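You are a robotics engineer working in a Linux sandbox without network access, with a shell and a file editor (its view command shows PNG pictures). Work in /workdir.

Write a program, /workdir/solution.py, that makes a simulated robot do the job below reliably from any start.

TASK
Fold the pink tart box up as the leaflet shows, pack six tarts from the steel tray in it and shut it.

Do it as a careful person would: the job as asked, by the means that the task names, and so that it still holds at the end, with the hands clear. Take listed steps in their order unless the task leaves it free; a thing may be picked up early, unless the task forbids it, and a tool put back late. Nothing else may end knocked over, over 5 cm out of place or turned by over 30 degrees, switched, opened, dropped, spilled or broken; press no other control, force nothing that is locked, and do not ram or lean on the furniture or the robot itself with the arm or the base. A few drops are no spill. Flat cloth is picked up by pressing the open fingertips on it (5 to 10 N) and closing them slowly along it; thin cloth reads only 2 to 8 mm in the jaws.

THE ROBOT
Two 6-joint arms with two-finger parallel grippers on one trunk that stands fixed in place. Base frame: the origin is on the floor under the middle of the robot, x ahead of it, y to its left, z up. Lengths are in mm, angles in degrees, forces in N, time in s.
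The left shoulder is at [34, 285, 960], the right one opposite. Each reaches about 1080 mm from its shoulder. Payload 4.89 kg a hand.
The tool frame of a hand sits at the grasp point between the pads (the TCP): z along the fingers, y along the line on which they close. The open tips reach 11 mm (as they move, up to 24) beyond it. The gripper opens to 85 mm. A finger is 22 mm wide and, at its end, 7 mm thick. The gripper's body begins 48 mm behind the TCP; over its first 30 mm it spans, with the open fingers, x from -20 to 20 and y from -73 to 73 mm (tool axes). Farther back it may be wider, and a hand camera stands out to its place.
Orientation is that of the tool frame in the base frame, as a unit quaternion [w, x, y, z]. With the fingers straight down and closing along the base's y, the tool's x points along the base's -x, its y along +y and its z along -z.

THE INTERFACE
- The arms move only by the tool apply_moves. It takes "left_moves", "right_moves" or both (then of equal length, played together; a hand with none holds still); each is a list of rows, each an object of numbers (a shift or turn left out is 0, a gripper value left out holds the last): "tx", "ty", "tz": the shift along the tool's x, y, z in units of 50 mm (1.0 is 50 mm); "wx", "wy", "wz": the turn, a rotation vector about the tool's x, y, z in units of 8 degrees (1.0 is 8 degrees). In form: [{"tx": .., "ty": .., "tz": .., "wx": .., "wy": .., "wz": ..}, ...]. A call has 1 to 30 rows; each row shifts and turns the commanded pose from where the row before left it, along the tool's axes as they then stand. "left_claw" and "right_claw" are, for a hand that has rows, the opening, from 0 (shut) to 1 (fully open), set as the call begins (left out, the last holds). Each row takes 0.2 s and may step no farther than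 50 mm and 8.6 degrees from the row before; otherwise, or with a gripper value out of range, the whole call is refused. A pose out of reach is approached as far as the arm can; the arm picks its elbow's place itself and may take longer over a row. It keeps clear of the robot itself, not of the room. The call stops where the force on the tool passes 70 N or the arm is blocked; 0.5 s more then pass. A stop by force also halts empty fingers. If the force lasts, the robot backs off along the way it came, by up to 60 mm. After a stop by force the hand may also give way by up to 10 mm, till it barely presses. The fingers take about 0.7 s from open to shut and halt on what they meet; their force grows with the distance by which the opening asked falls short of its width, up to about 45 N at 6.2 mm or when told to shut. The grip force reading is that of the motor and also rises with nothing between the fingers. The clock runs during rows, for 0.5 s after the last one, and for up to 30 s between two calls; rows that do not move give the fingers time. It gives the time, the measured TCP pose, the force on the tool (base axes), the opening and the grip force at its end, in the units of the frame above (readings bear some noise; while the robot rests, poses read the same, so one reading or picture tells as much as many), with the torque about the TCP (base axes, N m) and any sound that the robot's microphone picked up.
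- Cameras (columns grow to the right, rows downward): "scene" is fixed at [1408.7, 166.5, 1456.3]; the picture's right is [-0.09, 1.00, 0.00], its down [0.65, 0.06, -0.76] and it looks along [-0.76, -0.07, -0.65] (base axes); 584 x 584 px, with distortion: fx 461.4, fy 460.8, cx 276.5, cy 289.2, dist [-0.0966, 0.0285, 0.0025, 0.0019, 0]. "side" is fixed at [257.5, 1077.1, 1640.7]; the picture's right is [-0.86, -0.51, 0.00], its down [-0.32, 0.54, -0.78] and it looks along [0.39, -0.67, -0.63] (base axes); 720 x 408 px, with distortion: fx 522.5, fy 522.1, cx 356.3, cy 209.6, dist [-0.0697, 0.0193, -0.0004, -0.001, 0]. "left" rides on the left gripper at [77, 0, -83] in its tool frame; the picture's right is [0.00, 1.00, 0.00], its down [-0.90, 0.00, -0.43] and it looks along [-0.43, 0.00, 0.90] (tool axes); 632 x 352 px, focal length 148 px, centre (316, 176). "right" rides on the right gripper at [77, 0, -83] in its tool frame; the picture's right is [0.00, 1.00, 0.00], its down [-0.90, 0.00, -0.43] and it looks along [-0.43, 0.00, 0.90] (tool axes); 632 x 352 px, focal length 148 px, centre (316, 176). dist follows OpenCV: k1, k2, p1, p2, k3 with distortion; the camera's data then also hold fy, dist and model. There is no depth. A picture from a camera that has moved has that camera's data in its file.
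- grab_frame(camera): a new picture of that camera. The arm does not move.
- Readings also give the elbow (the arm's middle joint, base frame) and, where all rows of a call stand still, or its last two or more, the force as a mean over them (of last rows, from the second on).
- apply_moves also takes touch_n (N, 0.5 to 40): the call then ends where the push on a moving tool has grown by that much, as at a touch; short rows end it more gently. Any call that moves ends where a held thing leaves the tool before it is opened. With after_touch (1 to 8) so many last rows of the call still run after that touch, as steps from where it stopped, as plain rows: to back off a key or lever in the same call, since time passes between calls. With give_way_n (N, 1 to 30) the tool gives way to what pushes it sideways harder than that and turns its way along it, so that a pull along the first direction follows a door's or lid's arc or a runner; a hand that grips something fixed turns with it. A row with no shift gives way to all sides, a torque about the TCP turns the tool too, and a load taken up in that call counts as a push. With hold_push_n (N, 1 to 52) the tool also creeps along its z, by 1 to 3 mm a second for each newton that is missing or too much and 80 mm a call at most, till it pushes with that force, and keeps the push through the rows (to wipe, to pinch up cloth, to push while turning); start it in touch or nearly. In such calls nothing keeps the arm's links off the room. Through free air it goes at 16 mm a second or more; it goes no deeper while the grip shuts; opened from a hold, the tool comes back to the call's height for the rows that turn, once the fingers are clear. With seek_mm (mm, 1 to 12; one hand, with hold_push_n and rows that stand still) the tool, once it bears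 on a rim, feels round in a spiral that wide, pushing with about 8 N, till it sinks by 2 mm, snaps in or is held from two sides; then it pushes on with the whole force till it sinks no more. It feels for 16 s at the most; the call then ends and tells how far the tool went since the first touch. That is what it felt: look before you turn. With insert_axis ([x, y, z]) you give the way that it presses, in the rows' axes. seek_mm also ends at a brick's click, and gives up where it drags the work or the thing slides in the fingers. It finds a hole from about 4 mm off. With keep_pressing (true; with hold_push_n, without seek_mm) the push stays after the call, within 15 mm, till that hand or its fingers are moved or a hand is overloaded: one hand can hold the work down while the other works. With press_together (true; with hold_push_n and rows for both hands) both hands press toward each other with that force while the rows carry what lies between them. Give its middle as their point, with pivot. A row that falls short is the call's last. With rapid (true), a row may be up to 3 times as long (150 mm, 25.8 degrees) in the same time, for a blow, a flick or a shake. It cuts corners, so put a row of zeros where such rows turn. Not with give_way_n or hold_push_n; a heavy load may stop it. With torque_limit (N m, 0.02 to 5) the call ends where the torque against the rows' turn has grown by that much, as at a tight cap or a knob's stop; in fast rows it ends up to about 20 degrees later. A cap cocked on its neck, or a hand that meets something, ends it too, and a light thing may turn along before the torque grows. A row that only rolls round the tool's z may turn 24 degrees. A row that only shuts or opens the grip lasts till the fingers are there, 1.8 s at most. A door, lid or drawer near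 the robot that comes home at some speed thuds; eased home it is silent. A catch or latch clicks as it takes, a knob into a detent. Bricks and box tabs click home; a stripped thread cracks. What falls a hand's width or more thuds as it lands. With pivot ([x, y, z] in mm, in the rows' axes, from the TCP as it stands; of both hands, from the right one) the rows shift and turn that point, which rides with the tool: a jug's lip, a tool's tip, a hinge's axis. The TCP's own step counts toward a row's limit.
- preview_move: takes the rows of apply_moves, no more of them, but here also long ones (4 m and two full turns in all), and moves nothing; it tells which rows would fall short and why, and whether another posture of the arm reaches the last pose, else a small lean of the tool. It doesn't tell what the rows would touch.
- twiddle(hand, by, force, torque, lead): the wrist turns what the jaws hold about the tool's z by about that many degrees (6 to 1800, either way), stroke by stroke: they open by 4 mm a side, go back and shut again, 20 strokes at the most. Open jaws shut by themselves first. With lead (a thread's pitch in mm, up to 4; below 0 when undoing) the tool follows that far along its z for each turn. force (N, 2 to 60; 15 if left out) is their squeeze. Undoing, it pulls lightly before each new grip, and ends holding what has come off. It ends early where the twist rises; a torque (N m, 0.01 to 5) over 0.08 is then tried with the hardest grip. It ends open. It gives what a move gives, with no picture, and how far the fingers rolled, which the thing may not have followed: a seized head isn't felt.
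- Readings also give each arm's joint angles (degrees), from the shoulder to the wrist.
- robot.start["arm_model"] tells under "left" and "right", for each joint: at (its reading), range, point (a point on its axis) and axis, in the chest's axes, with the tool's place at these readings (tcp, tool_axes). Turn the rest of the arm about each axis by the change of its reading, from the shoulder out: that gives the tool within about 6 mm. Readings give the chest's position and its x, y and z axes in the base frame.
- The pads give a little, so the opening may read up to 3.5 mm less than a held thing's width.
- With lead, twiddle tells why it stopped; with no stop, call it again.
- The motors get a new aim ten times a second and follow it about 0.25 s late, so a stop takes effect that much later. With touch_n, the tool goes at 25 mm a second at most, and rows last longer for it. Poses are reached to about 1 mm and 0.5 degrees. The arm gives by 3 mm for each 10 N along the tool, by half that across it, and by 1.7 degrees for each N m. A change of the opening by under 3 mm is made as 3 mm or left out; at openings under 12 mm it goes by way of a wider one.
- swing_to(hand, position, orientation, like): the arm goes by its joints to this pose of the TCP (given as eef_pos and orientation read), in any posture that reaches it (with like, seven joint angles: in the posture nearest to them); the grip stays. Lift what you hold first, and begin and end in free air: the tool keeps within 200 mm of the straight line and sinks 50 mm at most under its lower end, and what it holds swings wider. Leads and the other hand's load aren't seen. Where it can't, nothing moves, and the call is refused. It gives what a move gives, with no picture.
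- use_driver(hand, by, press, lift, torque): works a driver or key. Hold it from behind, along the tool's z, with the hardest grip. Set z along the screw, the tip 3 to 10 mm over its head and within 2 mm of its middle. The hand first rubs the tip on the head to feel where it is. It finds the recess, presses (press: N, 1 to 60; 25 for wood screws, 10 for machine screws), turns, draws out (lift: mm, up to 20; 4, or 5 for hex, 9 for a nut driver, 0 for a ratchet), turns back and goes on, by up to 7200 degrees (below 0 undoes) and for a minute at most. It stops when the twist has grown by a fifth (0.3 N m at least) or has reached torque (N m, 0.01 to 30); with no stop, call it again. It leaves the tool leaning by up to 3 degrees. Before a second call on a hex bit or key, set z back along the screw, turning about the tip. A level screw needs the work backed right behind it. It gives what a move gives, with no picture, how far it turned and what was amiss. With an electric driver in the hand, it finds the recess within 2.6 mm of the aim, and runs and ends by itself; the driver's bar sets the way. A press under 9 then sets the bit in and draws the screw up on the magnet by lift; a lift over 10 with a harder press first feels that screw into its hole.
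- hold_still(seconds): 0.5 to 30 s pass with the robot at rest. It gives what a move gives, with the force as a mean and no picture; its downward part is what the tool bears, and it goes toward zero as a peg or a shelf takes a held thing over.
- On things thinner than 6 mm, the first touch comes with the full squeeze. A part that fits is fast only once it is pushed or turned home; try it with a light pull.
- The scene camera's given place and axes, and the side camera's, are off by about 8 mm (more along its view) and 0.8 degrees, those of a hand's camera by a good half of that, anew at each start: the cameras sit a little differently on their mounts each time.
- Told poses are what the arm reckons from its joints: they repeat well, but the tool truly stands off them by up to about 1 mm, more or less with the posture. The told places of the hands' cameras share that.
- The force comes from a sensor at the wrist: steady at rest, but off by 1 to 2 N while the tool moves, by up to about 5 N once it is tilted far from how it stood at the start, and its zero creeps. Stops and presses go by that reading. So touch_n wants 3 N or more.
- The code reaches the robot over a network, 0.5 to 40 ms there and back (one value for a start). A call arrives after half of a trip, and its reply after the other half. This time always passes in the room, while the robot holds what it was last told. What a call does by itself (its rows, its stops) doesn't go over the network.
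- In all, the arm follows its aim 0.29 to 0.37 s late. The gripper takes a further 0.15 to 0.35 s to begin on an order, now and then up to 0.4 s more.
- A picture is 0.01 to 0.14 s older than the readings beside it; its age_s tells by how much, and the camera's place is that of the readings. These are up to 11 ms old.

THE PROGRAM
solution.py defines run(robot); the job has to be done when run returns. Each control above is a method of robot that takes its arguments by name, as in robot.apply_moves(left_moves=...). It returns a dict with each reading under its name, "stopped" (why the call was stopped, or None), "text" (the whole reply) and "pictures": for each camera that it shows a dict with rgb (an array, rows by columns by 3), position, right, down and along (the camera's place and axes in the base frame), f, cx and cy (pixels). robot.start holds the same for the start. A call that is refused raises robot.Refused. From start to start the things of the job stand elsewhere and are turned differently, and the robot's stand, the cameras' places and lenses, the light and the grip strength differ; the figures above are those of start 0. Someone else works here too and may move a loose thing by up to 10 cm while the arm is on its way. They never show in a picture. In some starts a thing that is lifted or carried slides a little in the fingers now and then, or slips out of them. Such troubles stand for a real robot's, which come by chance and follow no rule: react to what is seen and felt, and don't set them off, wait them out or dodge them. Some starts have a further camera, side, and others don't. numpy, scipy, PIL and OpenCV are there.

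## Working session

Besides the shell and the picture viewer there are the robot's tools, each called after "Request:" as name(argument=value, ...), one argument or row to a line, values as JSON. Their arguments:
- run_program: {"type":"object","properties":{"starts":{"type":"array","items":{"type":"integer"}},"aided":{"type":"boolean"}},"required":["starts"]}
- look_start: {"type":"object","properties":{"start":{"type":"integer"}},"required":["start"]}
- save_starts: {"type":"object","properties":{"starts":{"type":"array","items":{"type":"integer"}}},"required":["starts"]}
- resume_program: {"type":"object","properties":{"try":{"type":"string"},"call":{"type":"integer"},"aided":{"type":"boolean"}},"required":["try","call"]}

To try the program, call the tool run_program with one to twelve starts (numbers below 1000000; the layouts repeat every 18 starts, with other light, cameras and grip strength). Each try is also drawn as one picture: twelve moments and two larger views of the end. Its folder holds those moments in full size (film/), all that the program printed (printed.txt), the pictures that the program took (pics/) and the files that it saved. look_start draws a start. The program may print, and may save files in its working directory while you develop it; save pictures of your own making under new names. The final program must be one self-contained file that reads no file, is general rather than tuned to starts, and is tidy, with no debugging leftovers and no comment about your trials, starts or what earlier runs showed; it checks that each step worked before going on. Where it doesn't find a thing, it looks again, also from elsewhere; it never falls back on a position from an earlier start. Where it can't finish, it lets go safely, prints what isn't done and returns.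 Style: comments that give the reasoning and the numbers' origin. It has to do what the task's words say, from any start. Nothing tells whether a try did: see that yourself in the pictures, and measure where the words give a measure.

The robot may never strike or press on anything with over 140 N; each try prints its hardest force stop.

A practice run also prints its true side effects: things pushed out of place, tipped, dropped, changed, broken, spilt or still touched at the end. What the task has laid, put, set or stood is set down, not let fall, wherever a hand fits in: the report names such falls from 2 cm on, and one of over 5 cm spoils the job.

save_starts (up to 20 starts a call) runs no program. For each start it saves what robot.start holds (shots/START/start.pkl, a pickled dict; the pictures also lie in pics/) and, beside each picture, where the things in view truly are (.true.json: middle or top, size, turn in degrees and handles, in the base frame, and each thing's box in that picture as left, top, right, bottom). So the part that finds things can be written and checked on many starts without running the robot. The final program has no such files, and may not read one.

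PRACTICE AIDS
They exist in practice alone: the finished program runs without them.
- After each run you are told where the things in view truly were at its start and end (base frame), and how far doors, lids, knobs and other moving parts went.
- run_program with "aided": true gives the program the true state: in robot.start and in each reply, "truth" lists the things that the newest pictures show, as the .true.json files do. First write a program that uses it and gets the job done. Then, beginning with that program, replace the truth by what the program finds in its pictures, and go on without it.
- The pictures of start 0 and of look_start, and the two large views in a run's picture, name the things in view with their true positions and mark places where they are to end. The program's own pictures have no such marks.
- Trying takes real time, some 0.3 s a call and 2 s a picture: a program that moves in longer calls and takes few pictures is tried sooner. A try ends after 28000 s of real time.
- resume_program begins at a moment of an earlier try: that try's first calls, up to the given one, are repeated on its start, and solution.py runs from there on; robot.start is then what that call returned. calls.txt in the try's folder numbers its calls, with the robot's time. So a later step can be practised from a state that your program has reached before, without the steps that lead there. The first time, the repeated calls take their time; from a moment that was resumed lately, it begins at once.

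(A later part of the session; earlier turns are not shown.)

View /workdir/v/a.png

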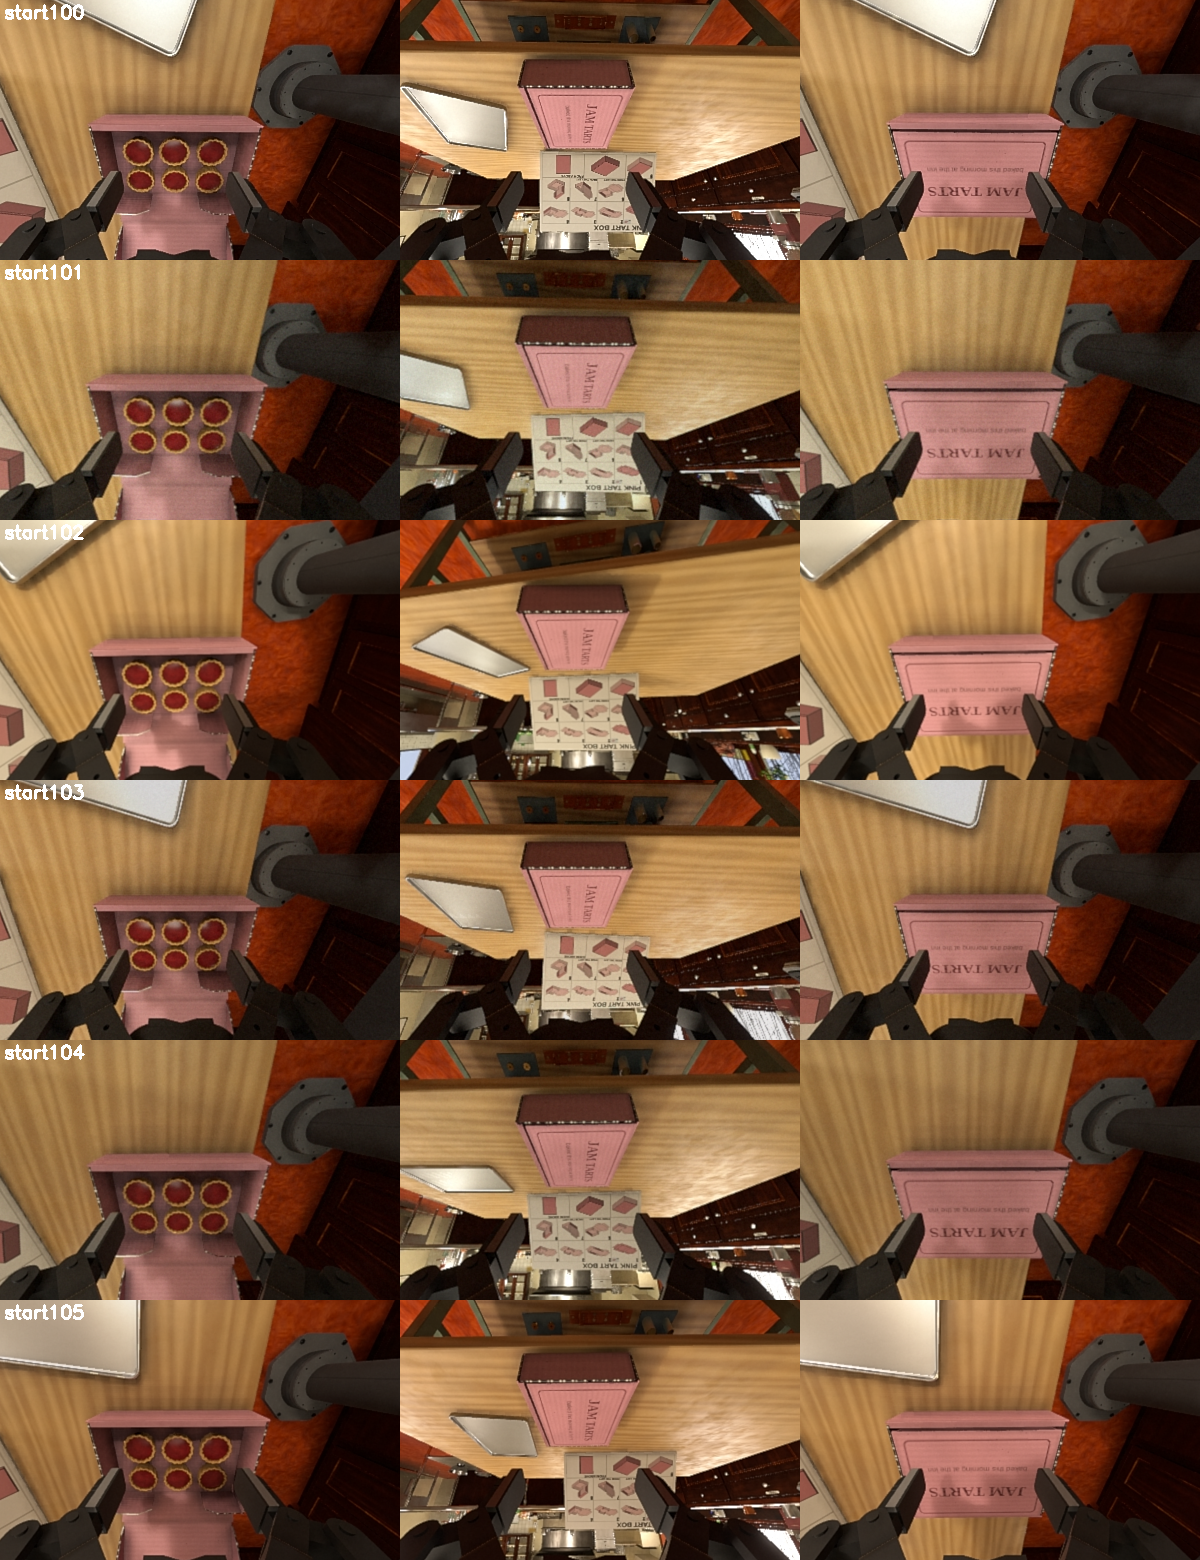

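```bash
cd /workdir; cmp solution.py final_v1.py && echo same; wc -l solution.py; grep -n "on_level" solution.py
```

```text
same
1311 solution.py
213:    def on_level(self, pixels, z):
```

```bash
cd /workdir; sed -n 1,420p solution.py
```

```text
"""Fold the pink tart box as the leaflet shows, pack six tarts from the tray in it and shut it.

The blank is slid to the table's edge, where fingers can get under it. One hand pins it while the
other folds; each crease is taken well past square, because card springs back. The creases of the
wall's top, the wings and the flap are broken on the table just before their wall goes up, since a
standing wall would give way instead. After each step the hands' cameras measure the box by fitting
a hinged model of it to its silhouette, and a step that has not worked is done again.

Lengths are in mm, angles in degrees, forces in N. "Picture n" is a step of the leaflet.
"""
import copy
import functools
import itertools
import re

import cv2
import numpy as np
from scipy.optimize import least_squares
from scipy.spatial.transform import Rotation

HANDS = ('left', 'right')
UP = np.array([0., 0., 1.])
DOWN = np.diag([-1., 1., -1.])      # tool axes with the fingers down, closing along y


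class Trouble(Exception):
    """A step that could not be made to work."""


def sind(angle):
    return np.sin(np.radians(angle))


def cosd(angle):
    return np.cos(np.radians(angle))


def rot(axis, angle):
    """Rotation by degrees about 'x', 'y', 'z' or a unit vector."""
    axis = np.eye(3)['xyz'.index(axis)] if isinstance(axis, str) else np.asarray(axis, float)
    return Rotation.from_rotvec(np.radians(angle) * axis).as_matrix()


def apart(a, b):
    """The distance between two points as seen from above."""
    return np.hypot(a[0] - b[0], a[1] - b[1])


def unit(vectors):
    return vectors / np.maximum(np.linalg.norm(vectors, axis=-1, keepdims=True), 1e-9)


# ---------------------------------------------------------------------------------- the box
# Box frame: origin under the middle of the base, +y towards the lid, +x away from the robot.
# The sizes are those of the flat blank, measured in pictures of it.

CARD = 2.0                          # thickness
SIDE_X, SIDE = 101.0, 53.0          # crease and height of a side
EAR_Y = 72.8                        # creases of the ears
WALL_Y, WALL = 75.6, 52.6           # creases and height of the front and the back wall
TOP, INNER = 5.6, 51.5              # the front wall's top strip and its inner wall
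LID_X, LID = 97.0, 142.5            # half width and depth of the lid
WING, FLAP = 45.5, 45.8             # the lid's side wings and its front flap
LID_Y = WALL_Y + WALL               # creases of the lid and of the flap
FLAP_Y = LID_Y + LID
FRONT_Y = -WALL_Y + TOP / 2         # middle of the finished, double front wall
NEAR_FAR = (('near', -1), ('far', 1))


def blank_panels():
    """name -> (parent, point on the crease, direction from it to the free edge, outline)."""
    def strip(x0, y0, y1, x1=None):
        return [(-x0, y0), (x0, y0), (x1 or x0, y1), (-(x1 or x0), y1)]

    top_y = -LID_Y - TOP
    panels = {
        'base': (None, None, None, strip(SIDE_X, -WALL_Y, WALL_Y)),
        'front wall': ('base', (0, -WALL_Y), (0, -1), strip(SIDE_X, -WALL_Y, -LID_Y)),
        'wall top': ('front wall', (0, -LID_Y), (0, -1), strip(SIDE_X, -LID_Y, top_y)),
        'inner wall': ('wall top', (0, top_y), (0, -1), strip(99, top_y, top_y - INNER, 96)),
        'back wall': ('base', (0, WALL_Y), (0, 1), strip(SIDE_X, WALL_Y, LID_Y)),
        'lid': ('back wall', (0, LID_Y), (0, 1), strip(LID_X, LID_Y, FLAP_Y)),
        'flap': ('lid', (0, FLAP_Y), (0, 1), strip(93.5, FLAP_Y, FLAP_Y + FLAP, 81.5))}
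    edge, tip = SIDE_X + SIDE, LID_X + WING
    side = [(SIDE_X, -EAR_Y), (edge, -EAR_Y), (edge, EAR_Y), (SIDE_X, EAR_Y)]
    ear = [(103, EAR_Y), (152.5, EAR_Y), (152.5, 112), (143, 132.2), (103, 132.2)]
    wing = [(LID_X, 134), (117, 144.5), (132, 161), (tip, 185), (tip, 248.5), (LID_X, 266.5)]
    tab = np.add([(38, 0), (76, 0), (74, -3), (40, -3)], (0, top_y - INNER))
    for name, sx in NEAR_FAR:
        panels[f'{name} tab'] = ('inner wall', (0, top_y - INNER), (0, -1), np.multiply(tab, (sx, 1)))
        panels[f'{name} side'] = ('base', (sx * SIDE_X, 0), (sx, 0), np.multiply(side, (sx, 1)))
        panels[f'{name} wing'] = ('lid', (sx * LID_X, 0), (sx, 0), np.multiply(wing, (sx, 1)))
        for end, sy in (('front', -1), ('back', 1)):
            panels[f'{name} {end} ear'] = (f'{name} side', (0, sy * EAR_Y), (0, sy),
                                           np.multiply(ear, (sx, sy)))
    return {name: (*rest, np.array(outline, float)) for name, (*rest, outline) in panels.items()}


def rim_points(spacing=5):
    """Points along the panels' outlines: the panel's number, the point, its edge's direction."""
    rows = []
    for number, (*_, outline) in enumerate(PANELS.values()):
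        for a, b in zip(outline, np.roll(outline, -1, 0)):
            count = int(np.linalg.norm(b - a) / spacing)
            rows += [(number, *(a + (b - a) * k / count), CARD / 2, *unit(b - a), 0)
                     for k in range(1, count)]
    rows = np.array(rows)
    return rows[:, 0].astype(int), rows[:, 1:4], rows[:, 4:]


PANELS = blank_panels()
RIM_PANEL, RIM_POINT, RIM_ALONG = rim_points()


class Box:
    """Where the box is (origin, yaw) and how far each crease is folded."""

    def __init__(self, origin, yaw):
        self.origin, self.yaw = np.array(origin, float), float(yaw)
        self.angles = dict.fromkeys(list(PANELS)[1:], 0.)

    @property
    def axes(self):
        return rot('z', self.yaw)

    def to_base(self, points):
        return self.origin + np.asarray(points, float) @ self.axes.T

    def from_base(self, points):
        return (np.asarray(points, float) - self.origin) @ self.axes

    def moved(self, origin, yaw):
        other = copy.deepcopy(self)
        other.origin, other.yaw = np.array(origin, float), float(yaw)
        return other

    def folded(self, angles):
        other = copy.deepcopy(self)
        other.angles.update(angles)
        return other

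    def distance(self, other):
        """About how far the card has moved between two poses; a degree moves a corner by 2 mm."""
        return apart(self.origin, other.origin) + 2 * abs(self.yaw - other.yaw)

    def frames(self):
        """Turn and shift of each panel, from the flat blank to the base frame."""
        frames = {}
        for name, (parent, crease, out, _) in PANELS.items():
            if parent is None:
                frames[name] = self.axes, self.origin
                continue
            turn, shift = frames[parent]
            fold, pivot = rot([out[1], -out[0], 0], self.angles[name]), np.r_[crease, CARD / 2]
            frames[name] = turn @ fold, shift + turn @ (pivot - fold @ pivot)
        return tuple(np.array(part) for part in zip(*frames.values()))

    def place(self, panels, points):
        """Points of the flat blank, each on its panel, in the base frame."""
        turns, shifts = self.frames()
        return np.einsum('nij,nj->ni', turns[panels], points) + shifts[panels]

    def faces(self):
        """The corners of both faces of each panel in the base frame."""
        return [np.array([[x, y, z] for z in (0, CARD) for x, y in outline]) @ turn.T + shift
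                for turn, shift, (*_, outline) in zip(*self.frames(), PANELS.values())]


# ---------------------------------------------------------------------------------- seeing

NEAREST = 15                        # mm; whatever is closer to the lens is left out
# The right half of the open gripper as its own camera sees it, in pixels from the middle column.
GRIPPER = np.array([(0, 268), (58, 268), (46, 222), (48, 196), (68, 196), (108, 240), (160, 246), (270, 352)])


class View:
    """A picture of a hand's camera, and what each of its pixels shows."""

    def __init__(self, hand, picture, mounts, jaws_open=True):
        self.hand, self.f = hand, picture['f']
        self.middle = np.array([picture['cx'], picture['cy']]) - 0.5
        self.told = (np.array(picture['position'], float),
                     np.array([picture[axis] for axis in ('right', 'down', 'along')], float).T)
        self.remount(mounts[hand] if mounts else np.zeros(6))
        self.rgb = cv2.GaussianBlur(picture['rgb'].astype(np.float32), (0, 0), 0.6) + 3     # never black
        red, green, blue = cv2.split(self.rgb)
        self.redness, self.blueness = np.log(red / green), np.log(blue / green)
        # Colour ratios hold in light and shade. Pink card has as much blue as green (-0.07), less
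        # only where the red floor lights it; wood (-0.55) and floor have far less. The tray is not
        # red, the dark robot a little (0.3), card in shade more (0.5). Glare bleaches card to white.
        pink = self.blueness > np.minimum(-0.28, 0.22 - self.redness)
        self.ground = ~pink & (red > 30)
        bright = red / np.percentile(red, 95)
        card = pink & (self.redness < 0.8) & (bright > 0.15) & (
            (self.redness > np.where(bright > 0.33, 0.17, 0.36)) | (red > 245))
        # 1 is card, -1 is not, 0 may be hidden card: both hands stay below the picture's row 190.
        self.kind = card.astype(np.float32) - (self.ground | (~card & (np.arange(len(red))[:, None] < 190)))
        cv2.fillPoly(self.kind, [np.r_[GRIPPER, GRIPPER[::-1] * (-1, 1)] + (red.shape[1] // 2, 0)], 0)
        self.kind[190:] *= jaws_open

    def remount(self, mount):
        """Correct the told camera pose by a turn (degrees) and a shift in its own axes."""
        place, axes = self.told
        self.place = place + axes @ mount[3:]
        self.axes = axes @ Rotation.from_rotvec(np.radians(mount[:3])).as_matrix()

    def project(self, points):
        """Pixels of points; far outside the picture for those behind the lens."""
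        local = (points - self.place) @ self.axes
        pixels = self.middle + self.f * local[..., :2] / np.maximum(local[..., 2:], NEAREST)
        return np.where(local[..., 2:] > NEAREST, pixels, -999.)

    def on_level(self, pixels, z):
        """Where the rays of pixels meet the level z."""
        rays = np.c_[(np.asarray(pixels) - self.middle) / self.f, np.ones(len(pixels))] @ self.axes.T
        return self.place + rays * (z - self.place[2]) / np.minimum(rays[:, 2:], -1e-3)

    @staticmethod
    def sample(image, pixels):
        """The image at pixels (rows by columns by 2), 0 outside it."""
        return cv2.remap(image, pixels.astype(np.float32), None, cv2.INTER_LINEAR)

    def silhouette(self, box):
        """The pixels that the box covers."""
        mask = np.zeros(self.kind.shape, np.uint8)
        for corners in box.faces():
            local = (corners - self.place) @ self.axes
            ahead = local[:, 2] > NEAREST
            cuts = [a + (b - a) * (NEAREST - a[2]) / (b[2] - a[2])
                    for a in local[ahead] for b in local[~ahead]]
            local = np.array([*local[ahead], *cuts])
            if len(local):
                pixels = self.middle + self.f * local[:, :2] / local[:, 2:]
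                cv2.fillConvexPoly(mask, cv2.convexHull((pixels * 16).astype(np.int32)), 1, shift=4)
        return mask.astype(np.float32)

    def agreement(self, box):
        """Card pixels less ground pixels within the box's silhouette."""
        return float((self.silhouette(box) * self.kind).sum())


class Edges:
    """Points on the box's silhouette in one view, matched to card-to-ground steps in it."""

    def __init__(self, view, box, reach):
        self.view = view
        turns, _ = box.frames()
        points = box.place(RIM_PANEL, RIM_POINT)
        along = np.einsum('nij,nj->ni', turns[RIM_PANEL], RIM_ALONG)
        pixels = view.project(points)
        normals = unit((view.project(points + along) - pixels)[:, ::-1] * (1, -1))
        # Either face of the card may make the silhouette, on either side of the edge.
        to_face = view.project(points + turns[RIM_PANEL][:, :, 2] * CARD / 2) - pixels
        index, normals = np.tile(np.arange(len(points)), 2), np.r_[normals, -normals]
        face = np.sign((to_face[index] * normals).sum(1))
        pixels = pixels[index] + face[:, None] * to_face[index]
        cover = view.sample(view.silhouette(box) + 1, self.ray(pixels, normals, [-2, 2, 4]))
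        outer = (cover[:, 0] > 1.7) & (abs(cover[:, 1:] - 1) < 0.3).all(1)
        index, pixels, normals, face = index[outer], pixels[outer], normals[outer], face[outer]
        offset, found, self.sides = self.steps(pixels, normals, reach)
        self.panels = RIM_PANEL[index[found]]
        self.points = (RIM_POINT[index] + face[:, None] * [0, 0, CARD / 2])[found]
        self.normals = normals[found]
        self.targets = (pixels + normals * offset[:, None])[found]

    @staticmethod
    def ray(pixels, normals, offsets):
        return pixels[:, None] + normals[:, None] * np.asarray(offsets, float)[..., None]

    def steps(self, pixels, normals, reach):
        """Offset of the step along each normal; whether there is one; what lies 3 pixels in and out."""
        if not len(pixels):
            return np.zeros(0), np.zeros(0, bool), np.zeros((0, 2))
        view, offsets = self.view, np.arange(-reach, reach + 0.1, 0.5)
        kind = view.sample(view.kind, self.ray(pixels, normals, np.arange(-reach - 3, reach + 3.1, 0.5)))
        count = len(offsets)
        inside = sum(kind[:, k:k + count] for k in range(4)) / 4
        outside = sum(kind[:, k:k + count] for k in range(9, 13)) / 4
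        step = inside - outside
        offset = offsets[np.argmax(step - 0.01 * abs(offsets), 1)]
        # Unmix each pixel across the step into the colours on its two sides: the card's share
        # adds up to the step's place, whatever the blur and the shadow along the edge.
        for _ in range(2):
            colours = view.sample(view.rgb, self.ray(pixels, normals, offset[:, None] + np.arange(-3, 3.1, 0.5)))
            ends = np.stack([colours[:, :2].mean(1), colours[:, -2:].mean(1)], 1)
            shares = np.maximum(colours[:, 2:-2] @ np.linalg.pinv(ends), 1e-6)
            offset = offset - 2.25 + 0.5 * (shares[..., 0] / shares.sum(2)).sum(1)
        return offset, (step.max(1) > 1.5) & (abs(offset) < reach + 1), kind[:, [count // 2, count // 2 + 12]]

    def errors(self, box):
        """Distance in pixels of the model's edge points from their steps."""
        pixels = self.view.project(box.place(self.panels, self.points))
        return ((pixels - self.targets) * self.normals).sum(1)


def fit_box(box, views, creases=(), mounts=None, reaches=(8, 4, 2)):
    """Adjust the box's pose and the named creases to the silhouettes in the views.

    With mounts the table's height is adjusted too, and these corrections of the cameras, in place.
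    Returns the box and the share of its visible silhouette that fits.
    """
    hands = sorted({view.hand for view in views}) if mounts else []
    # Weak priors keep what the views don't show where it was: 5 mm, 2 and 5 degrees for
    # place, yaw and creases, and the stated 0.5 degrees and 5 mm for a camera's mount. The
    # last value is how far blur widens the card, in pixels.
    spread = np.r_[5, 5, 5 if mounts else 1e-3, 2, [5] * len(creases), [.5, .5, .5, 5, 5, 5] * len(hands), .2]
    values = np.r_[box.origin, box.yaw, [box.angles[name] for name in creases],
                   np.ravel([mounts[hand] for hand in hands]), 0]
    prior = values.copy()
    prior[4 + len(creases):] = 0

    def unpack(values):
        fitted = box.moved(values[:3], values[3])
        fitted.angles.update(zip(creases, values[4:]))
        for hand, mount in zip(hands, values[4 + len(creases):-1].reshape(-1, 6)):
            mounts[hand] = mount.copy()
        for view in views if mounts else ():
            view.remount(mounts[view.hand])
        return fitted

    def errors(scaled):
        values = prior + scaled * spread
        fitted = unpack(values)
        return np.concatenate([(each.errors(fitted) + values[-1]) / 0.5 for each in edges] + [scaled])

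    for reach in reaches:
        edges = [Edges(view, unpack(values), reach) for view in views]
        values = prior + spread * least_squares(errors, (values - prior) / spread, loss='soft_l1',
                                                max_nfev=12).x
    fitted = unpack(values)
    sides = np.concatenate([Edges(view, fitted, 1).sides for view in views])
    return fitted, (sides * (1, -1) > 0.7).all(1).sum() / ((abs(sides) > 0.7).all(1).sum() + 10)


def search_box(box, views, xs, ys, yaws):
    """The pose, out of a grid round the box's own, that puts most of its edge points on card.

    The points are taken 8 mm inside the edges, which is half a step of the coarsest grid.
    """
    inner = np.array([PANELS[name][3].mean(0) for name in PANELS])[RIM_PANEL]
    points = np.c_[RIM_POINT[:, :2] + 8 * unit(inner - RIM_POINT[:, :2]), RIM_POINT[:, 2]]
    points = box.from_base(box.place(RIM_PANEL, points))[::4]
    origins = box.origin + np.array([[x, y, 0] for x in xs for y in ys])
    scores = np.array([sum(view.sample(view.kind, view.project(
        origins[:, None] + points @ rot('z', box.yaw + yaw).T)).mean(1) for view in views) for yaw in yaws])
    turn, place = np.unravel_index(scores.argmax(), scores.shape)
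    return box.moved(origins[place], box.yaw + yaws[turn])


def best_of(box, others, views):
    """Of the other boxes, the one that covers most card and least ground.

    The box itself is kept unless that one is better by 120 pixels, a speck of glare or shadow:
    a panel that leans in, for one, is not to be told from the card behind it.
    """
    def agreement(box):
        return sum(view.agreement(box) for view in views)

    best = max(others, key=agreement)
    return best if agreement(best) > agreement(box) + 120 else box


def search_creases(box, views, names):
    """The box with these creases at their likeliest angles; an ear may be bent backwards."""
    ranges = [range(-54, 91, 12) if name.endswith(' ear') else range(0, 121, 8) for name in names]
    return best_of(box, (box.folded(dict(zip(names, angles))) for angles in itertools.product(*ranges)), views)


def level_grid(xs, ys, z):
    return np.stack(np.broadcast_arrays(xs[:, None], ys[None], z), -1)


def find_table_edge(views, box):
    """Slope and offset of the line x(y) where the red floor ends and the table begins."""
    xs, ys = box.origin[0] + np.arange(-380., 60), box.origin[1] + np.arange(-450., 500, 10)
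    points = []
    for view in views:
        pixels = view.project(level_grid(xs, ys, box.origin[2]))
        # Look for 15 mm of floor and 15 mm of wood with a blurred gap of 9 mm between them; the step
        # lies where the green is halfway from one to the other.
        floor, wood, green = (view.sample(image.astype(np.float32), pixels).T for image in (
            view.ground & (view.redness > 0.7), view.ground & (view.redness < 0.55), view.rgb[..., 1]))
        for y, is_floor, is_wood, values in zip(ys, floor, wood, green):
            step = np.convolve(is_floor, np.ones(15), 'valid')[:-24] + np.convolve(
                is_wood, np.ones(15), 'valid')[24:]
            if step.max() > 29:
                first = int(np.median(np.flatnonzero(step > 29))) + 10
                across = values[first:first + 19]
                if across[-1] > 1.3 * across[0]:
                    shares = np.clip((across[-1] - across) / (across[-1] - across[0]), 0, 1)
                    points.append((xs[first] - 0.5 + shares.sum(), y))
    if len(points) < 20:
        raise Trouble("the table's edge is not to be seen")
    x, y = np.transpose(points)
    return least_squares(lambda line: np.polyval(line, y) - x, [0, np.median(x)], loss='cauchy').x


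def find_tarts(view, middle, span):
    """The tarts within span of middle, whose z is the level of their tops; the clearest first.

    A tart is a disc of jam, 19 mm in radius, with a yellow rim on all sides. Red and blue over
    green add up to -0.3 on pastry and to 0.3 or more on jam; glare and blur may leave only a third
    of that contrast. Jam, even in deep shade, has far more blue (-0.4) than the red floor (-1.3).
    """
    steps = np.arange(-span - 25., span + 26)
    grid = level_grid(middle[0] + steps, middle[1] + steps, middle[2])
    pixels = view.project(grid)
    x, y = np.mgrid[-25:26, -25:26]
    radius = np.hypot(x, y)

    def mean(image, inner, outer, sector=True):
        ring = (np.clip(np.minimum(radius - inner, outer - radius) + 0.5, 0, 1) * sector).astype(np.float32)
        return cv2.filter2D(image, -1, ring / ring.sum())

    redness, blueness = view.sample(view.redness, pixels), view.sample(view.blueness, pixels)
    jam = np.minimum(redness + blueness, 0.3)
    rim = np.max([mean(jam, 19.5, 24, way > 0.8 * radius) for way in (x, -x, y, -y)], 0)
    likely = (mean(jam, -1, 15) - rim > 0.15) & (mean(redness, -1, 15) > 0.28) & (mean(blueness, -1, 13) > -0.7)
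    score = likely * (mean(jam, 13, 18) - mean(jam, 19, 23))
    tarts = []
```

```bash
cd /workdir; sed -n 420,850p solution.py
```

```text
    tarts = []
    while score.max() > 0.2:
        tarts.append(grid.reshape(-1, 3)[score.argmax()])
        score[np.linalg.norm(grid - tarts[-1], axis=2) < 44] = 0    # tarts are 48 mm wide
    return [tart for tart in tarts if np.linalg.norm(tart - middle) <= span]


# ---------------------------------------------------------------------------------- moving

OPEN = 85.0                         # the jaws' full opening
STIFFNESS = 2.6                     # N per mm that a pressing tool stays behind its commanded pose


def tilted(yaw=0, lean=0, pull=0):
    """Tool axes: fingers down, turned by yaw, their tips then swung to +y (lean) and +x (pull)."""
    return rot('y', -pull) @ rot('x', lean) @ rot('z', yaw) @ DOWN


def fingertip(width=0, x=0, y=0):
    """A point level with the fingertips, in tool axes; they reach less far as the jaws open."""
    return np.array([x, y, np.interp(width, [21, 42, 64, OPEN], [24, 22.2, 17.7, 11])])


def lowest_corner(axes):
    """The corner or edge of the shut fingertips, 22 by 14 mm, that comes down first."""
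    return fingertip(0, *-np.sign(axes[2, :2].round(3)) * (11, 7))


class Arms:
    """Takes the hands through poses, each a pair of TCP and tool axes in the base frame."""

    def __init__(self, robot):
        self.robot, self.now, self.aim, self.clicks = robot, robot.start, {}, 0
        self.shoulders = {hand: np.add(robot.start['chest position'], robot.start['arm_model'][hand]['point'][0])
                          for hand in HANDS}
        self.sync(*HANDS)

    def pose(self, hand):
        w, *xyz = self.now[f'{hand}_orientation']
        return np.array(self.now[f'{hand}_eef_pos'], float), Rotation.from_quat([*xyz, w]).as_matrix()

    def force(self, hand):
        return np.array(self.now[f'{hand}_contact_force'], float)

    def width(self, hand):
        return self.now[f'{hand}_gripper_width']

    def lean_needed(self, hand, point, axes, about):
        """By how much the tool has to turn about an axis, wrist towards the robot, to reach a point."""
        beside = 133 if hand == 'left' else -133
        for lean in range(45):
            # From the arm's model: the wrist lies 266 mm behind the tips, 133 mm beside the arm's
            # plane and 100 mm from the end of two links that stretch to 817 mm, less 14 to spare.
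            along = rot(about, lean) @ axes[:, 2]
            wrist = point - 266 * along - self.shoulders[hand]
            heading = np.arctan2(wrist[1], wrist[0]) + np.arcsin(beside / np.hypot(*wrist[:2]))
            normal = np.array([-np.sin(heading), np.cos(heading), 0])
            if np.linalg.norm(wrist + beside * normal - 100 * unit(np.cross(along, normal))) < 803:
                break
        return lean

    def within_reach(self, hand, point, axes):
        """The axes, leaning back towards the shoulder as far as it takes to reach a point."""
        about = unit(np.cross(point - self.shoulders[hand], UP))
        return rot(about, self.lean_needed(hand, point, axes, about)) @ axes

    def sync(self, *hands):
        """Rows go on from the commanded pose: in free air or after a stop, that is the measured one."""
        self.aim.update({hand: self.pose(hand) for hand in hands})

    def call(self, control, **arguments):
        self.now = {**self.now, **getattr(self.robot, control)(**arguments)}
        self.clicks += sum(line.count('click') for line in self.now['text'].splitlines() if 'heard' in line)

    def divide(self, paths, step):
        """The paths cut into equally many steps that a row may take: step mm and 8 degrees at most."""
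        poses = {hand: [self.aim[hand]] for hand in paths}
        for k in range(max(map(len, paths.values()))):
            legs = {}
            for hand, path in paths.items():
                (start, axes), (end, end_axes) = poses[hand][-1], path[min(k, len(path) - 1)]
                legs[hand] = start, axes, end - start, Rotation.from_matrix(axes.T @ end_axes).as_rotvec()
            count = int(max(max(np.linalg.norm(shift) / step, np.degrees(np.linalg.norm(turn)) / 8)
                            for *_, shift, turn in legs.values()) - 1e-6) + 1
            for hand, (start, axes, shift, turn) in legs.items():
                poses[hand] += [(start + shift * t, axes @ Rotation.from_rotvec(turn * t).as_matrix())
                                for t in np.arange(1, count + 1) / count]
        return poses

    @staticmethod
    def row(start, end):
        """The step between two poses, in the interface's units of 50 mm and 8 degrees."""
        shift = start[1].T @ (end[0] - start[0]) / 50
        turn = Rotation.from_matrix(start[1].T @ end[1]).as_rotvec(degrees=True) / 8
        return dict(zip(('tx', 'ty', 'tz', 'wx', 'wy', 'wz'), np.r_[shift, turn].round(7).tolist()))

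    def move(self, paths, step=40, claws=None, rest=0, on_loss=None, **options):
        """Move the hands along their paths together, and rest for some rows. False after a touch.

        A row takes 0.2 s, so step sets the speed; a call takes 30 rows at most.
        """
        options.update({f'{hand}_claw': width / OPEN for hand, width in (claws or {}).items()})
        poses = self.divide(paths, step)
        poses = {hand: path + path[-1:] * rest for hand, path in poses.items()}
        for first in range(0, len(next(iter(poses.values()))) - 1, 30):
            part = {hand: path[first:first + 31] for hand, path in poses.items()}
            self.call('apply_moves', **options, **{
                f'{hand}_moves': list(map(self.row, path, path[1:])) for hand, path in part.items()})
            stop = self.now['stopped']
            if not stop:
                self.aim.update({hand: path[-1] for hand, path in part.items()})
                continue
            self.sync(*paths)
            if 'held thing' in stop:
                # Card that snaps over and soft pastry set this stop off too: on_loss checks by eye.
                if on_loss:
                    on_loss()
                row = first + int(re.search(r'row (\d+)', stop)[1])
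                return self.move({hand: path[row:] for hand, path in poses.items()}, step, on_loss=on_loss, **options)
            if 'touch_n' in options:
                return False
            raise Trouble(f'an arm was {stop}')
        return True

    def go(self, hand, *path, claw=None, **options):
        return self.move({hand: path}, claws={} if claw is None else {hand: claw}, **options)

    def grip(self, hand, width):
        """Set the opening and wait till it stands: on soft things the jaws hunt for a second or two."""
        self.go(hand, self.aim[hand], claw=width, rest=3)
        for _ in range(6):
            before = self.width(hand)
            self.call('hold_still', seconds=0.5)
            if abs(self.width(hand) - before) < 0.6 and abs(before - width) < 2.5:
                break

    def shifted(self, hand, shift):
        place, axes = self.aim[hand]
        return place + shift, axes

    def push(self, hand, direction, force, *path, **options):
        """Push along direction with a steady force, standing still or along a path."""
        axis = self.aim[hand][1].T @ direction
        self.go(hand, *path or [self.aim[hand]], hold_push_n=force, insert_axis=axis.tolist(), **options)
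        self.sync(hand)
        self.aim[hand] = self.shifted(hand, -direction * (self.force(hand) @ direction) / STIFFNESS)

    def travel(self, goals, over, claws=None):
        """Go through free air, up to the height over, across and down, and check the arrival."""
        def reachable(hand, place, axes):
            """A pose on the way, leaning back about the fingertips where the arm would be too short."""
            tip = place + axes @ fingertip()
            axes = self.within_reach(hand, tip, axes)
            return tip - axes @ fingertip(), axes

        self.sync(*goals)
        paths = {hand: [(np.r_[place[:2], max(place[2], over)], axes) for place, axes in (self.aim[hand], goal)]
                 + [goal] for hand, goal in goals.items()}
        self.move({hand: [reachable(hand, *pose) for pose in path[1:-1]] + path[-1:]
                   for hand, path in self.divide(paths, 40).items()}, claws=claws, rest=1)
        self.sync(*goals)
        for hand, (place, _) in goals.items():
            if np.linalg.norm(self.aim[hand][0] - place) > 6:
                raise Trouble(f'the {hand} hand cannot get to {place.round()}')

    def rise(self, *hands, by=60):
        """Ease off whatever the hands press on, straight up."""
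        self.move({hand: [self.shifted(hand, [0, 0, by])] for hand in hands}, step=15)
        self.sync(*hands)


# ---------------------------------------------------------------------------------- the job

TABLE = 740.0                       # a table's usual height: a first guess for pictures to refine
EDGE_X = -60.0                      # the table's edge in the box frame while it is folded: a hand's
                                    # width of the base overhangs, and its middle is well supported
TART, TART_TOP = 24.0, 16.5         # a tart's radius, and the level of its jam above its foot
TART_GRIP = 42                      # this opening squeezes a tart with 1.5 N, five times its weight
TRAY_FLOOR = 4.0                    # above the table
TRAY_RIM = 65.0                     # the tray reaches this far from a tart's middle at most
SIDES = ('near side', 'far side')
EARS = tuple(f'{name} {end} ear' for end in ('back', 'front') for name, _ in NEAR_FAR)
FRONT = ('front wall', 'wall top')
LID_FLAPS = ('near wing', 'far wing', 'flap')
BACK = ('back wall', 'lid')
# Places in the box, 54 mm or more apart, which lets the fingers in on a diagonal. Those come
# first that leave most room for a hand that leans back to reach far.
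SLOTS = ((57, 33), (1, 33), (57, -21), (1, -21), (-55, 33), (-55, -21))


class Crease:
    """Poses for folding a panel: d runs from its crease to the side it folds to, z upward."""

    def __init__(self, job, point, heading, length):
        self.job, self.point, self.turn, self.length = job, np.r_[point, 0.], rot('z', heading), length

    @property
    def inward(self):
        return self.job.box.axes @ self.turn[:, 0]

    def at(self, d, z, axes, offset, along=0):
        return self.job.at(self.point + self.turn @ [d, along, z], axes, offset)

    @staticmethod
    def face(angle, distance):
        """d and z of a point on the panel's outer face."""
        return (-distance * cosd(angle) - sind(angle) * CARD / 2,
                distance * sind(angle) + (1 - cosd(angle)) * CARD / 2)


class Job:
    def __init__(self, robot):
        self.robot, self.arms = robot, Arms(robot)
        self.mounts = None              # corrections of the cameras' told poses, once known
        self.box = Box([750, 100, TABLE], 0)    # the middle of the space to search, ahead of the robot
        self.edge = None                # the table's edge, as slope and offset of x(y)
        self.tarts = []                 # where tarts were seen outside the box
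        self.filled = []                # the slots in which a tart has been set down
        self.pins = set()               # the hands that are holding the box down

    # ------------------------------------------------------------------ poses

    def at(self, point, axes, offset=fingertip()):
        """The pose that puts a point of the tool on a point of the box frame."""
        return self.box.to_base(point - axes @ offset), self.box.axes @ axes

    def reaching(self, hand, point, *angles):
        """The axes of tilted(*angles), leaning back too if a point of the box frame is far."""
        return self.box.axes.T @ self.arms.within_reach(hand, self.box.to_base(point), self.box.axes @ tilted(*angles))

    def over(self, spot, z, axes):
        """The pose with the shut fingers' lowest corner z above a spot."""
        return self.at([*spot, z], axes, lowest_corner(axes))

    def lookout(self, hand, x, y, z, *angles):
        """A pose to look from, with the TCP at a point of the box frame."""
        return self.at([x, y, z], self.reaching(hand, [x, y, z - 24], *angles), np.zeros(3))

    def along_box(self, hand, y, z=135):
        """A lookout over the box's middle line, from where both sides stand out against the ground."""
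        return self.lookout(hand, 0, y, z, -90 if hand == 'left' else 90)

    def travel(self, claws=None, **goals):
        # 115 mm keeps the tips well above the walls.
        self.arms.travel(goals, self.box.origin[2] + 115, claws)

    # ------------------------------------------------------------------ looking

    def view(self, hand):
        self.arms.call('grab_frame', camera=hand)
        return View(hand, self.arms.now['pictures'][hand], self.mounts, self.arms.width(hand) > OPEN - 3)

    def views_from(self, **poses):
        self.travel(dict.fromkeys(poses, OPEN), **poses)
        return [self.view(hand) for hand in poses]

    def fit(self, box, views, creases=()):
        """Until the cameras are calibrated, their mounts and the table's height have to give too."""
        if self.mounts:
            return fit_box(box, views, creases)
        return fit_box(box, views, creases, {hand: np.zeros(6) for hand in HANDS}, (12, 6, 3, 2))

    def measure(self, views, creases=()):
        """Fit the box and the named creases to the views. Whether it was seen.

        Unless nearly all of its silhouette fits where it was, it is also searched for round there,
        as far as someone may have moved it; a place found so has to fit clearly better.
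        """
        def fitted(box):
            box = self.fit(box, views)[0]
            for name in creases:
                box = search_creases(box, views, [each for each in creases if each in (name, PANELS[name][0])])
            # An ear turned well in has no silhouette to fit.
            return self.fit(box, views, [each for each in creases if each not in EARS or box.angles[each] < 30])

        box, share = fitted(self.box)
        if share < 0.8:
            found = search_box(self.box, views, *[np.arange(-150, 151, 10)] * 2, np.arange(-40, 41, 5))
            box, share = max((box, share + 0.05), fitted(found), key=lambda fit: fit[1])
        if share > 0.65:                                # deep shade and glare can spoil a third of it
            self.box = box
        return self.box is box

    def survey(self, creases=()):
        """Look the box over from two places; again if it has moved, from higher up if it isn't seen."""
        higher = 0
        for _ in range(5):
            if self.box.angles['back wall'] > 15:       # a raised lid is in the left hand's way
                views = (self.views_from(right=self.lookout('right', -130, 0, 190 + higher, 0, 0, 40))
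                         + self.views_from(right=self.along_box('right', -50 - higher / 2, 135 + higher)))
            else:
                views = self.views_from(left=self.along_box('left', 85, 135 + higher),
                                        right=self.along_box('right', -75, 135 + higher))
            before = self.box
            found = self.measure(views, creases)
            if found and not higher and self.box.distance(before) < 20:
                return views
            higher = 0 if found else 90
        raise Trouble('the box is not to be seen')

    def inspect(self, y, creases):
        """Measure creases with the left camera while the right hand pins the box."""
        if not self.measure(self.views_from(left=self.along_box('left', y)), creases):
            raise Trouble('the box is not to be seen')

    def unmoved(self, *hands):
        """Whether these hands see the box within 10 mm of its place, so that no 20 mm shift fits better."""
        shifted = [self.box.moved(self.box.to_base(shift), self.box.yaw)
                   for shift in ((20, 0, 0), (-20, 0, 0), (0, 20, 0), (0, -20, 0))]
        return best_of(self.box, shifted, [self.view(hand) for hand in hands]) is self.box

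    def confirm(self, *hands):
        if not self.unmoved(*hands):
            raise Trouble('the box has been moved')

    def require(self, creases, least):
        for name in creases:
            if self.box.angles[name] < least:
                raise Trouble(f'the {name} stands at {self.box.angles[name]:.0f} degrees')

    def in_box(self, point):
        return (abs(self.box.from_base(point)[:2]) < (SIDE_X, WALL_Y)).all()

    def survey_tarts(self, wanted):
        """Look for tarts where they were last seen, then over the table to the right of the box."""
        level, y = self.box.origin[2], self.box.origin[1]
        places = [(np.polyval(self.edge, y) + ahead, y + aside, yaw) for ahead, aside, yaw in (
            (130, -340, 0), (220, -400, 50), (130, -240, -50), (150, -480, 0))]
        if self.tarts:
            places.insert(0, (*np.median(self.tarts, 0)[:2] + (30, 0), 0))
        found = []
        for x, y, yaw in places:
            place = np.array([x, y, level + 190])
            view, = self.views_from(right=(place, self.arms.within_reach('right', place - 24 * UP, tilted(yaw))))
            found += [tart for tart in find_tarts(view, np.array([x, y, level + TRAY_FLOOR + TART_TOP]), 300)
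                      if not self.in_box(tart) and all(apart(tart, other) > 40 for other in found)]
            if len(found) >= wanted:
                break
        self.tarts = found[:wanted]

    # ------------------------------------------------------------------ holding the box

    def pin(self, hand, spot, force=40):
        """Hold the card down with the shut fingers, which lean away from the other hand; that one watches.

        The friction of that force has to outdo the other hand's 14 N push on an edge.
        """
        other, side = ('left', 1) if hand == 'right' else ('right', -1)
        axes = self.reaching(hand, [*spot, 90], 0, 45 * side)
        self.travel({hand: 0, other: OPEN}, **{hand: self.over(spot, 62, axes),
                                               other: self.along_box(other, spot[1] + 80 * side)})
        self.confirm(other)
        if not self.arms.go(hand, self.over(spot, 7, axes), touch_n=8):
            raise Trouble('something is in the way of the finger')
        self.pins.add(hand)
        self.arms.push(hand, -UP, force, rest=3, keep_pressing=True)
        self.confirm(other)

    def unpin(self):
        if self.pins:
            self.arms.rise(*self.pins)
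            self.pins.clear()

    def let_go(self):
        """Free the box, lift the hands off it, a pinning one last, and give them room to turn."""
        arms, free = self.arms, [hand for hand in HANDS if hand not in self.pins]
        arms.move({hand: [arms.aim[hand]] for hand in free}, rest=4,
                  claws={hand: min(OPEN, arms.width(hand) + 14) for hand in free})
        for hand in free:
            arms.rise(hand, by=np.clip(self.box.origin[2] + 170 - arms.aim[hand][0][2], 0, 90))
        self.unpin()
        if apart(arms.aim['left'][0], arms.aim['right'][0]) < 200:
            arms.move({hand: [arms.shifted(hand, [0, y, 30])] for hand, y in zip(HANDS, (50, -50))})

    def drag(self, origin, yaw):
        """Slide the blank with two fingers; they slip by a tenth, so they go that much further."""
        flat = self.box.angles['near side'] < 15
        spots = {'left': (0, 200), 'right': (-15, -100) if flat else (0, 10)}   # far apart, on flat card
        axes = {hand: self.reaching(hand, [*spots[hand], 90], 0, lean) for hand, lean in zip(HANDS, (-25, 25))}

        def poses(z):
            return {hand: self.over(spots[hand], z, axes[hand]) for hand in HANDS}

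        def sink(z, **options):
            return self.arms.move({hand: [pose] for hand, pose in poses(z).items()}, **options)

        self.travel(dict.fromkeys(HANDS, 0), **poses(62))
        self.confirm(*HANDS)
        if not sink(18, touch_n=8) or sink(-12, step=5, touch_n=5):
            raise Trouble('the fingers do not come down on the card')
        level = min(self.box.from_base(place + turned @ lowest_corner(axes[hand]))[2]
                    for hand, (place, turned) in self.arms.aim.items())
        self.confirm(*HANDS)
        start, path = self.box, []
        for share in np.linspace(0, 1.1, 12):
            self.box = start.moved(start.origin + share * (origin - start.origin),
                                   start.yaw + share * (yaw - start.yaw))
            path.append(poses(level - 6))               # 6 mm deeper than the touch: about 12 N
        self.box = start.moved(origin, yaw)
        self.arms.move({hand: [each[hand] for each in path] for hand in HANDS}, step=8)
        self.arms.rise(*HANDS)

    def edge_at(self, y):
        """Where the table's edge passes y in the box frame."""
        x, y, _ = self.box.to_base([0, y, 0])
        return np.polyval(self.edge, y) - x

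    def place_at_edge(self, inside, outline, y):
        """A place square to the table's edge, from y on to the left, where outline clears the tray."""
        slope, offset = self.edge
        box = self.box.moved([offset + slope * y + inside, y, self.box.origin[2]], -np.degrees(np.arctan(slope)))
        gaps = [np.linalg.norm(np.maximum(abs(box.from_base(tart)[:2]) - corner, 0))
                for tart in self.tarts for corner in outline]
        if min(gaps, default=np.inf) < TRAY_RIM + 15 and y < 400:
            return self.place_at_edge(inside, outline, y + 10)
        return box.origin, box.yaw

    def bring_to_edge(self):
        """Lay the blank along the table's edge, overhanging, where both arms reach all of it."""
        # The corners next to the tray: of the finished wall, or of the ears and the flat inner wall.
        outline = [(SIDE_X, 100)] if self.box.angles['inner wall'] else [(154, 133), (100, 188)]
        for _ in range(6):
            # With the base at y = 130 the left hand reaches every crease, and the right one the lid.
            origin, _ = self.place_at_edge(-EDGE_X, outline, 130)
            if max(abs(self.edge_at(y) - EDGE_X) for y in (-200, 290)) < 12 and abs(origin - self.box.origin)[1] < 45:
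                return
            # The tray must not be in the way, wherever it is by now.
            self.survey_tarts(len(SLOTS))
            self.drag(*self.place_at_edge(-EDGE_X, outline, 130))
            self.survey()
        raise Trouble("the blank does not slide to the table's edge")
```

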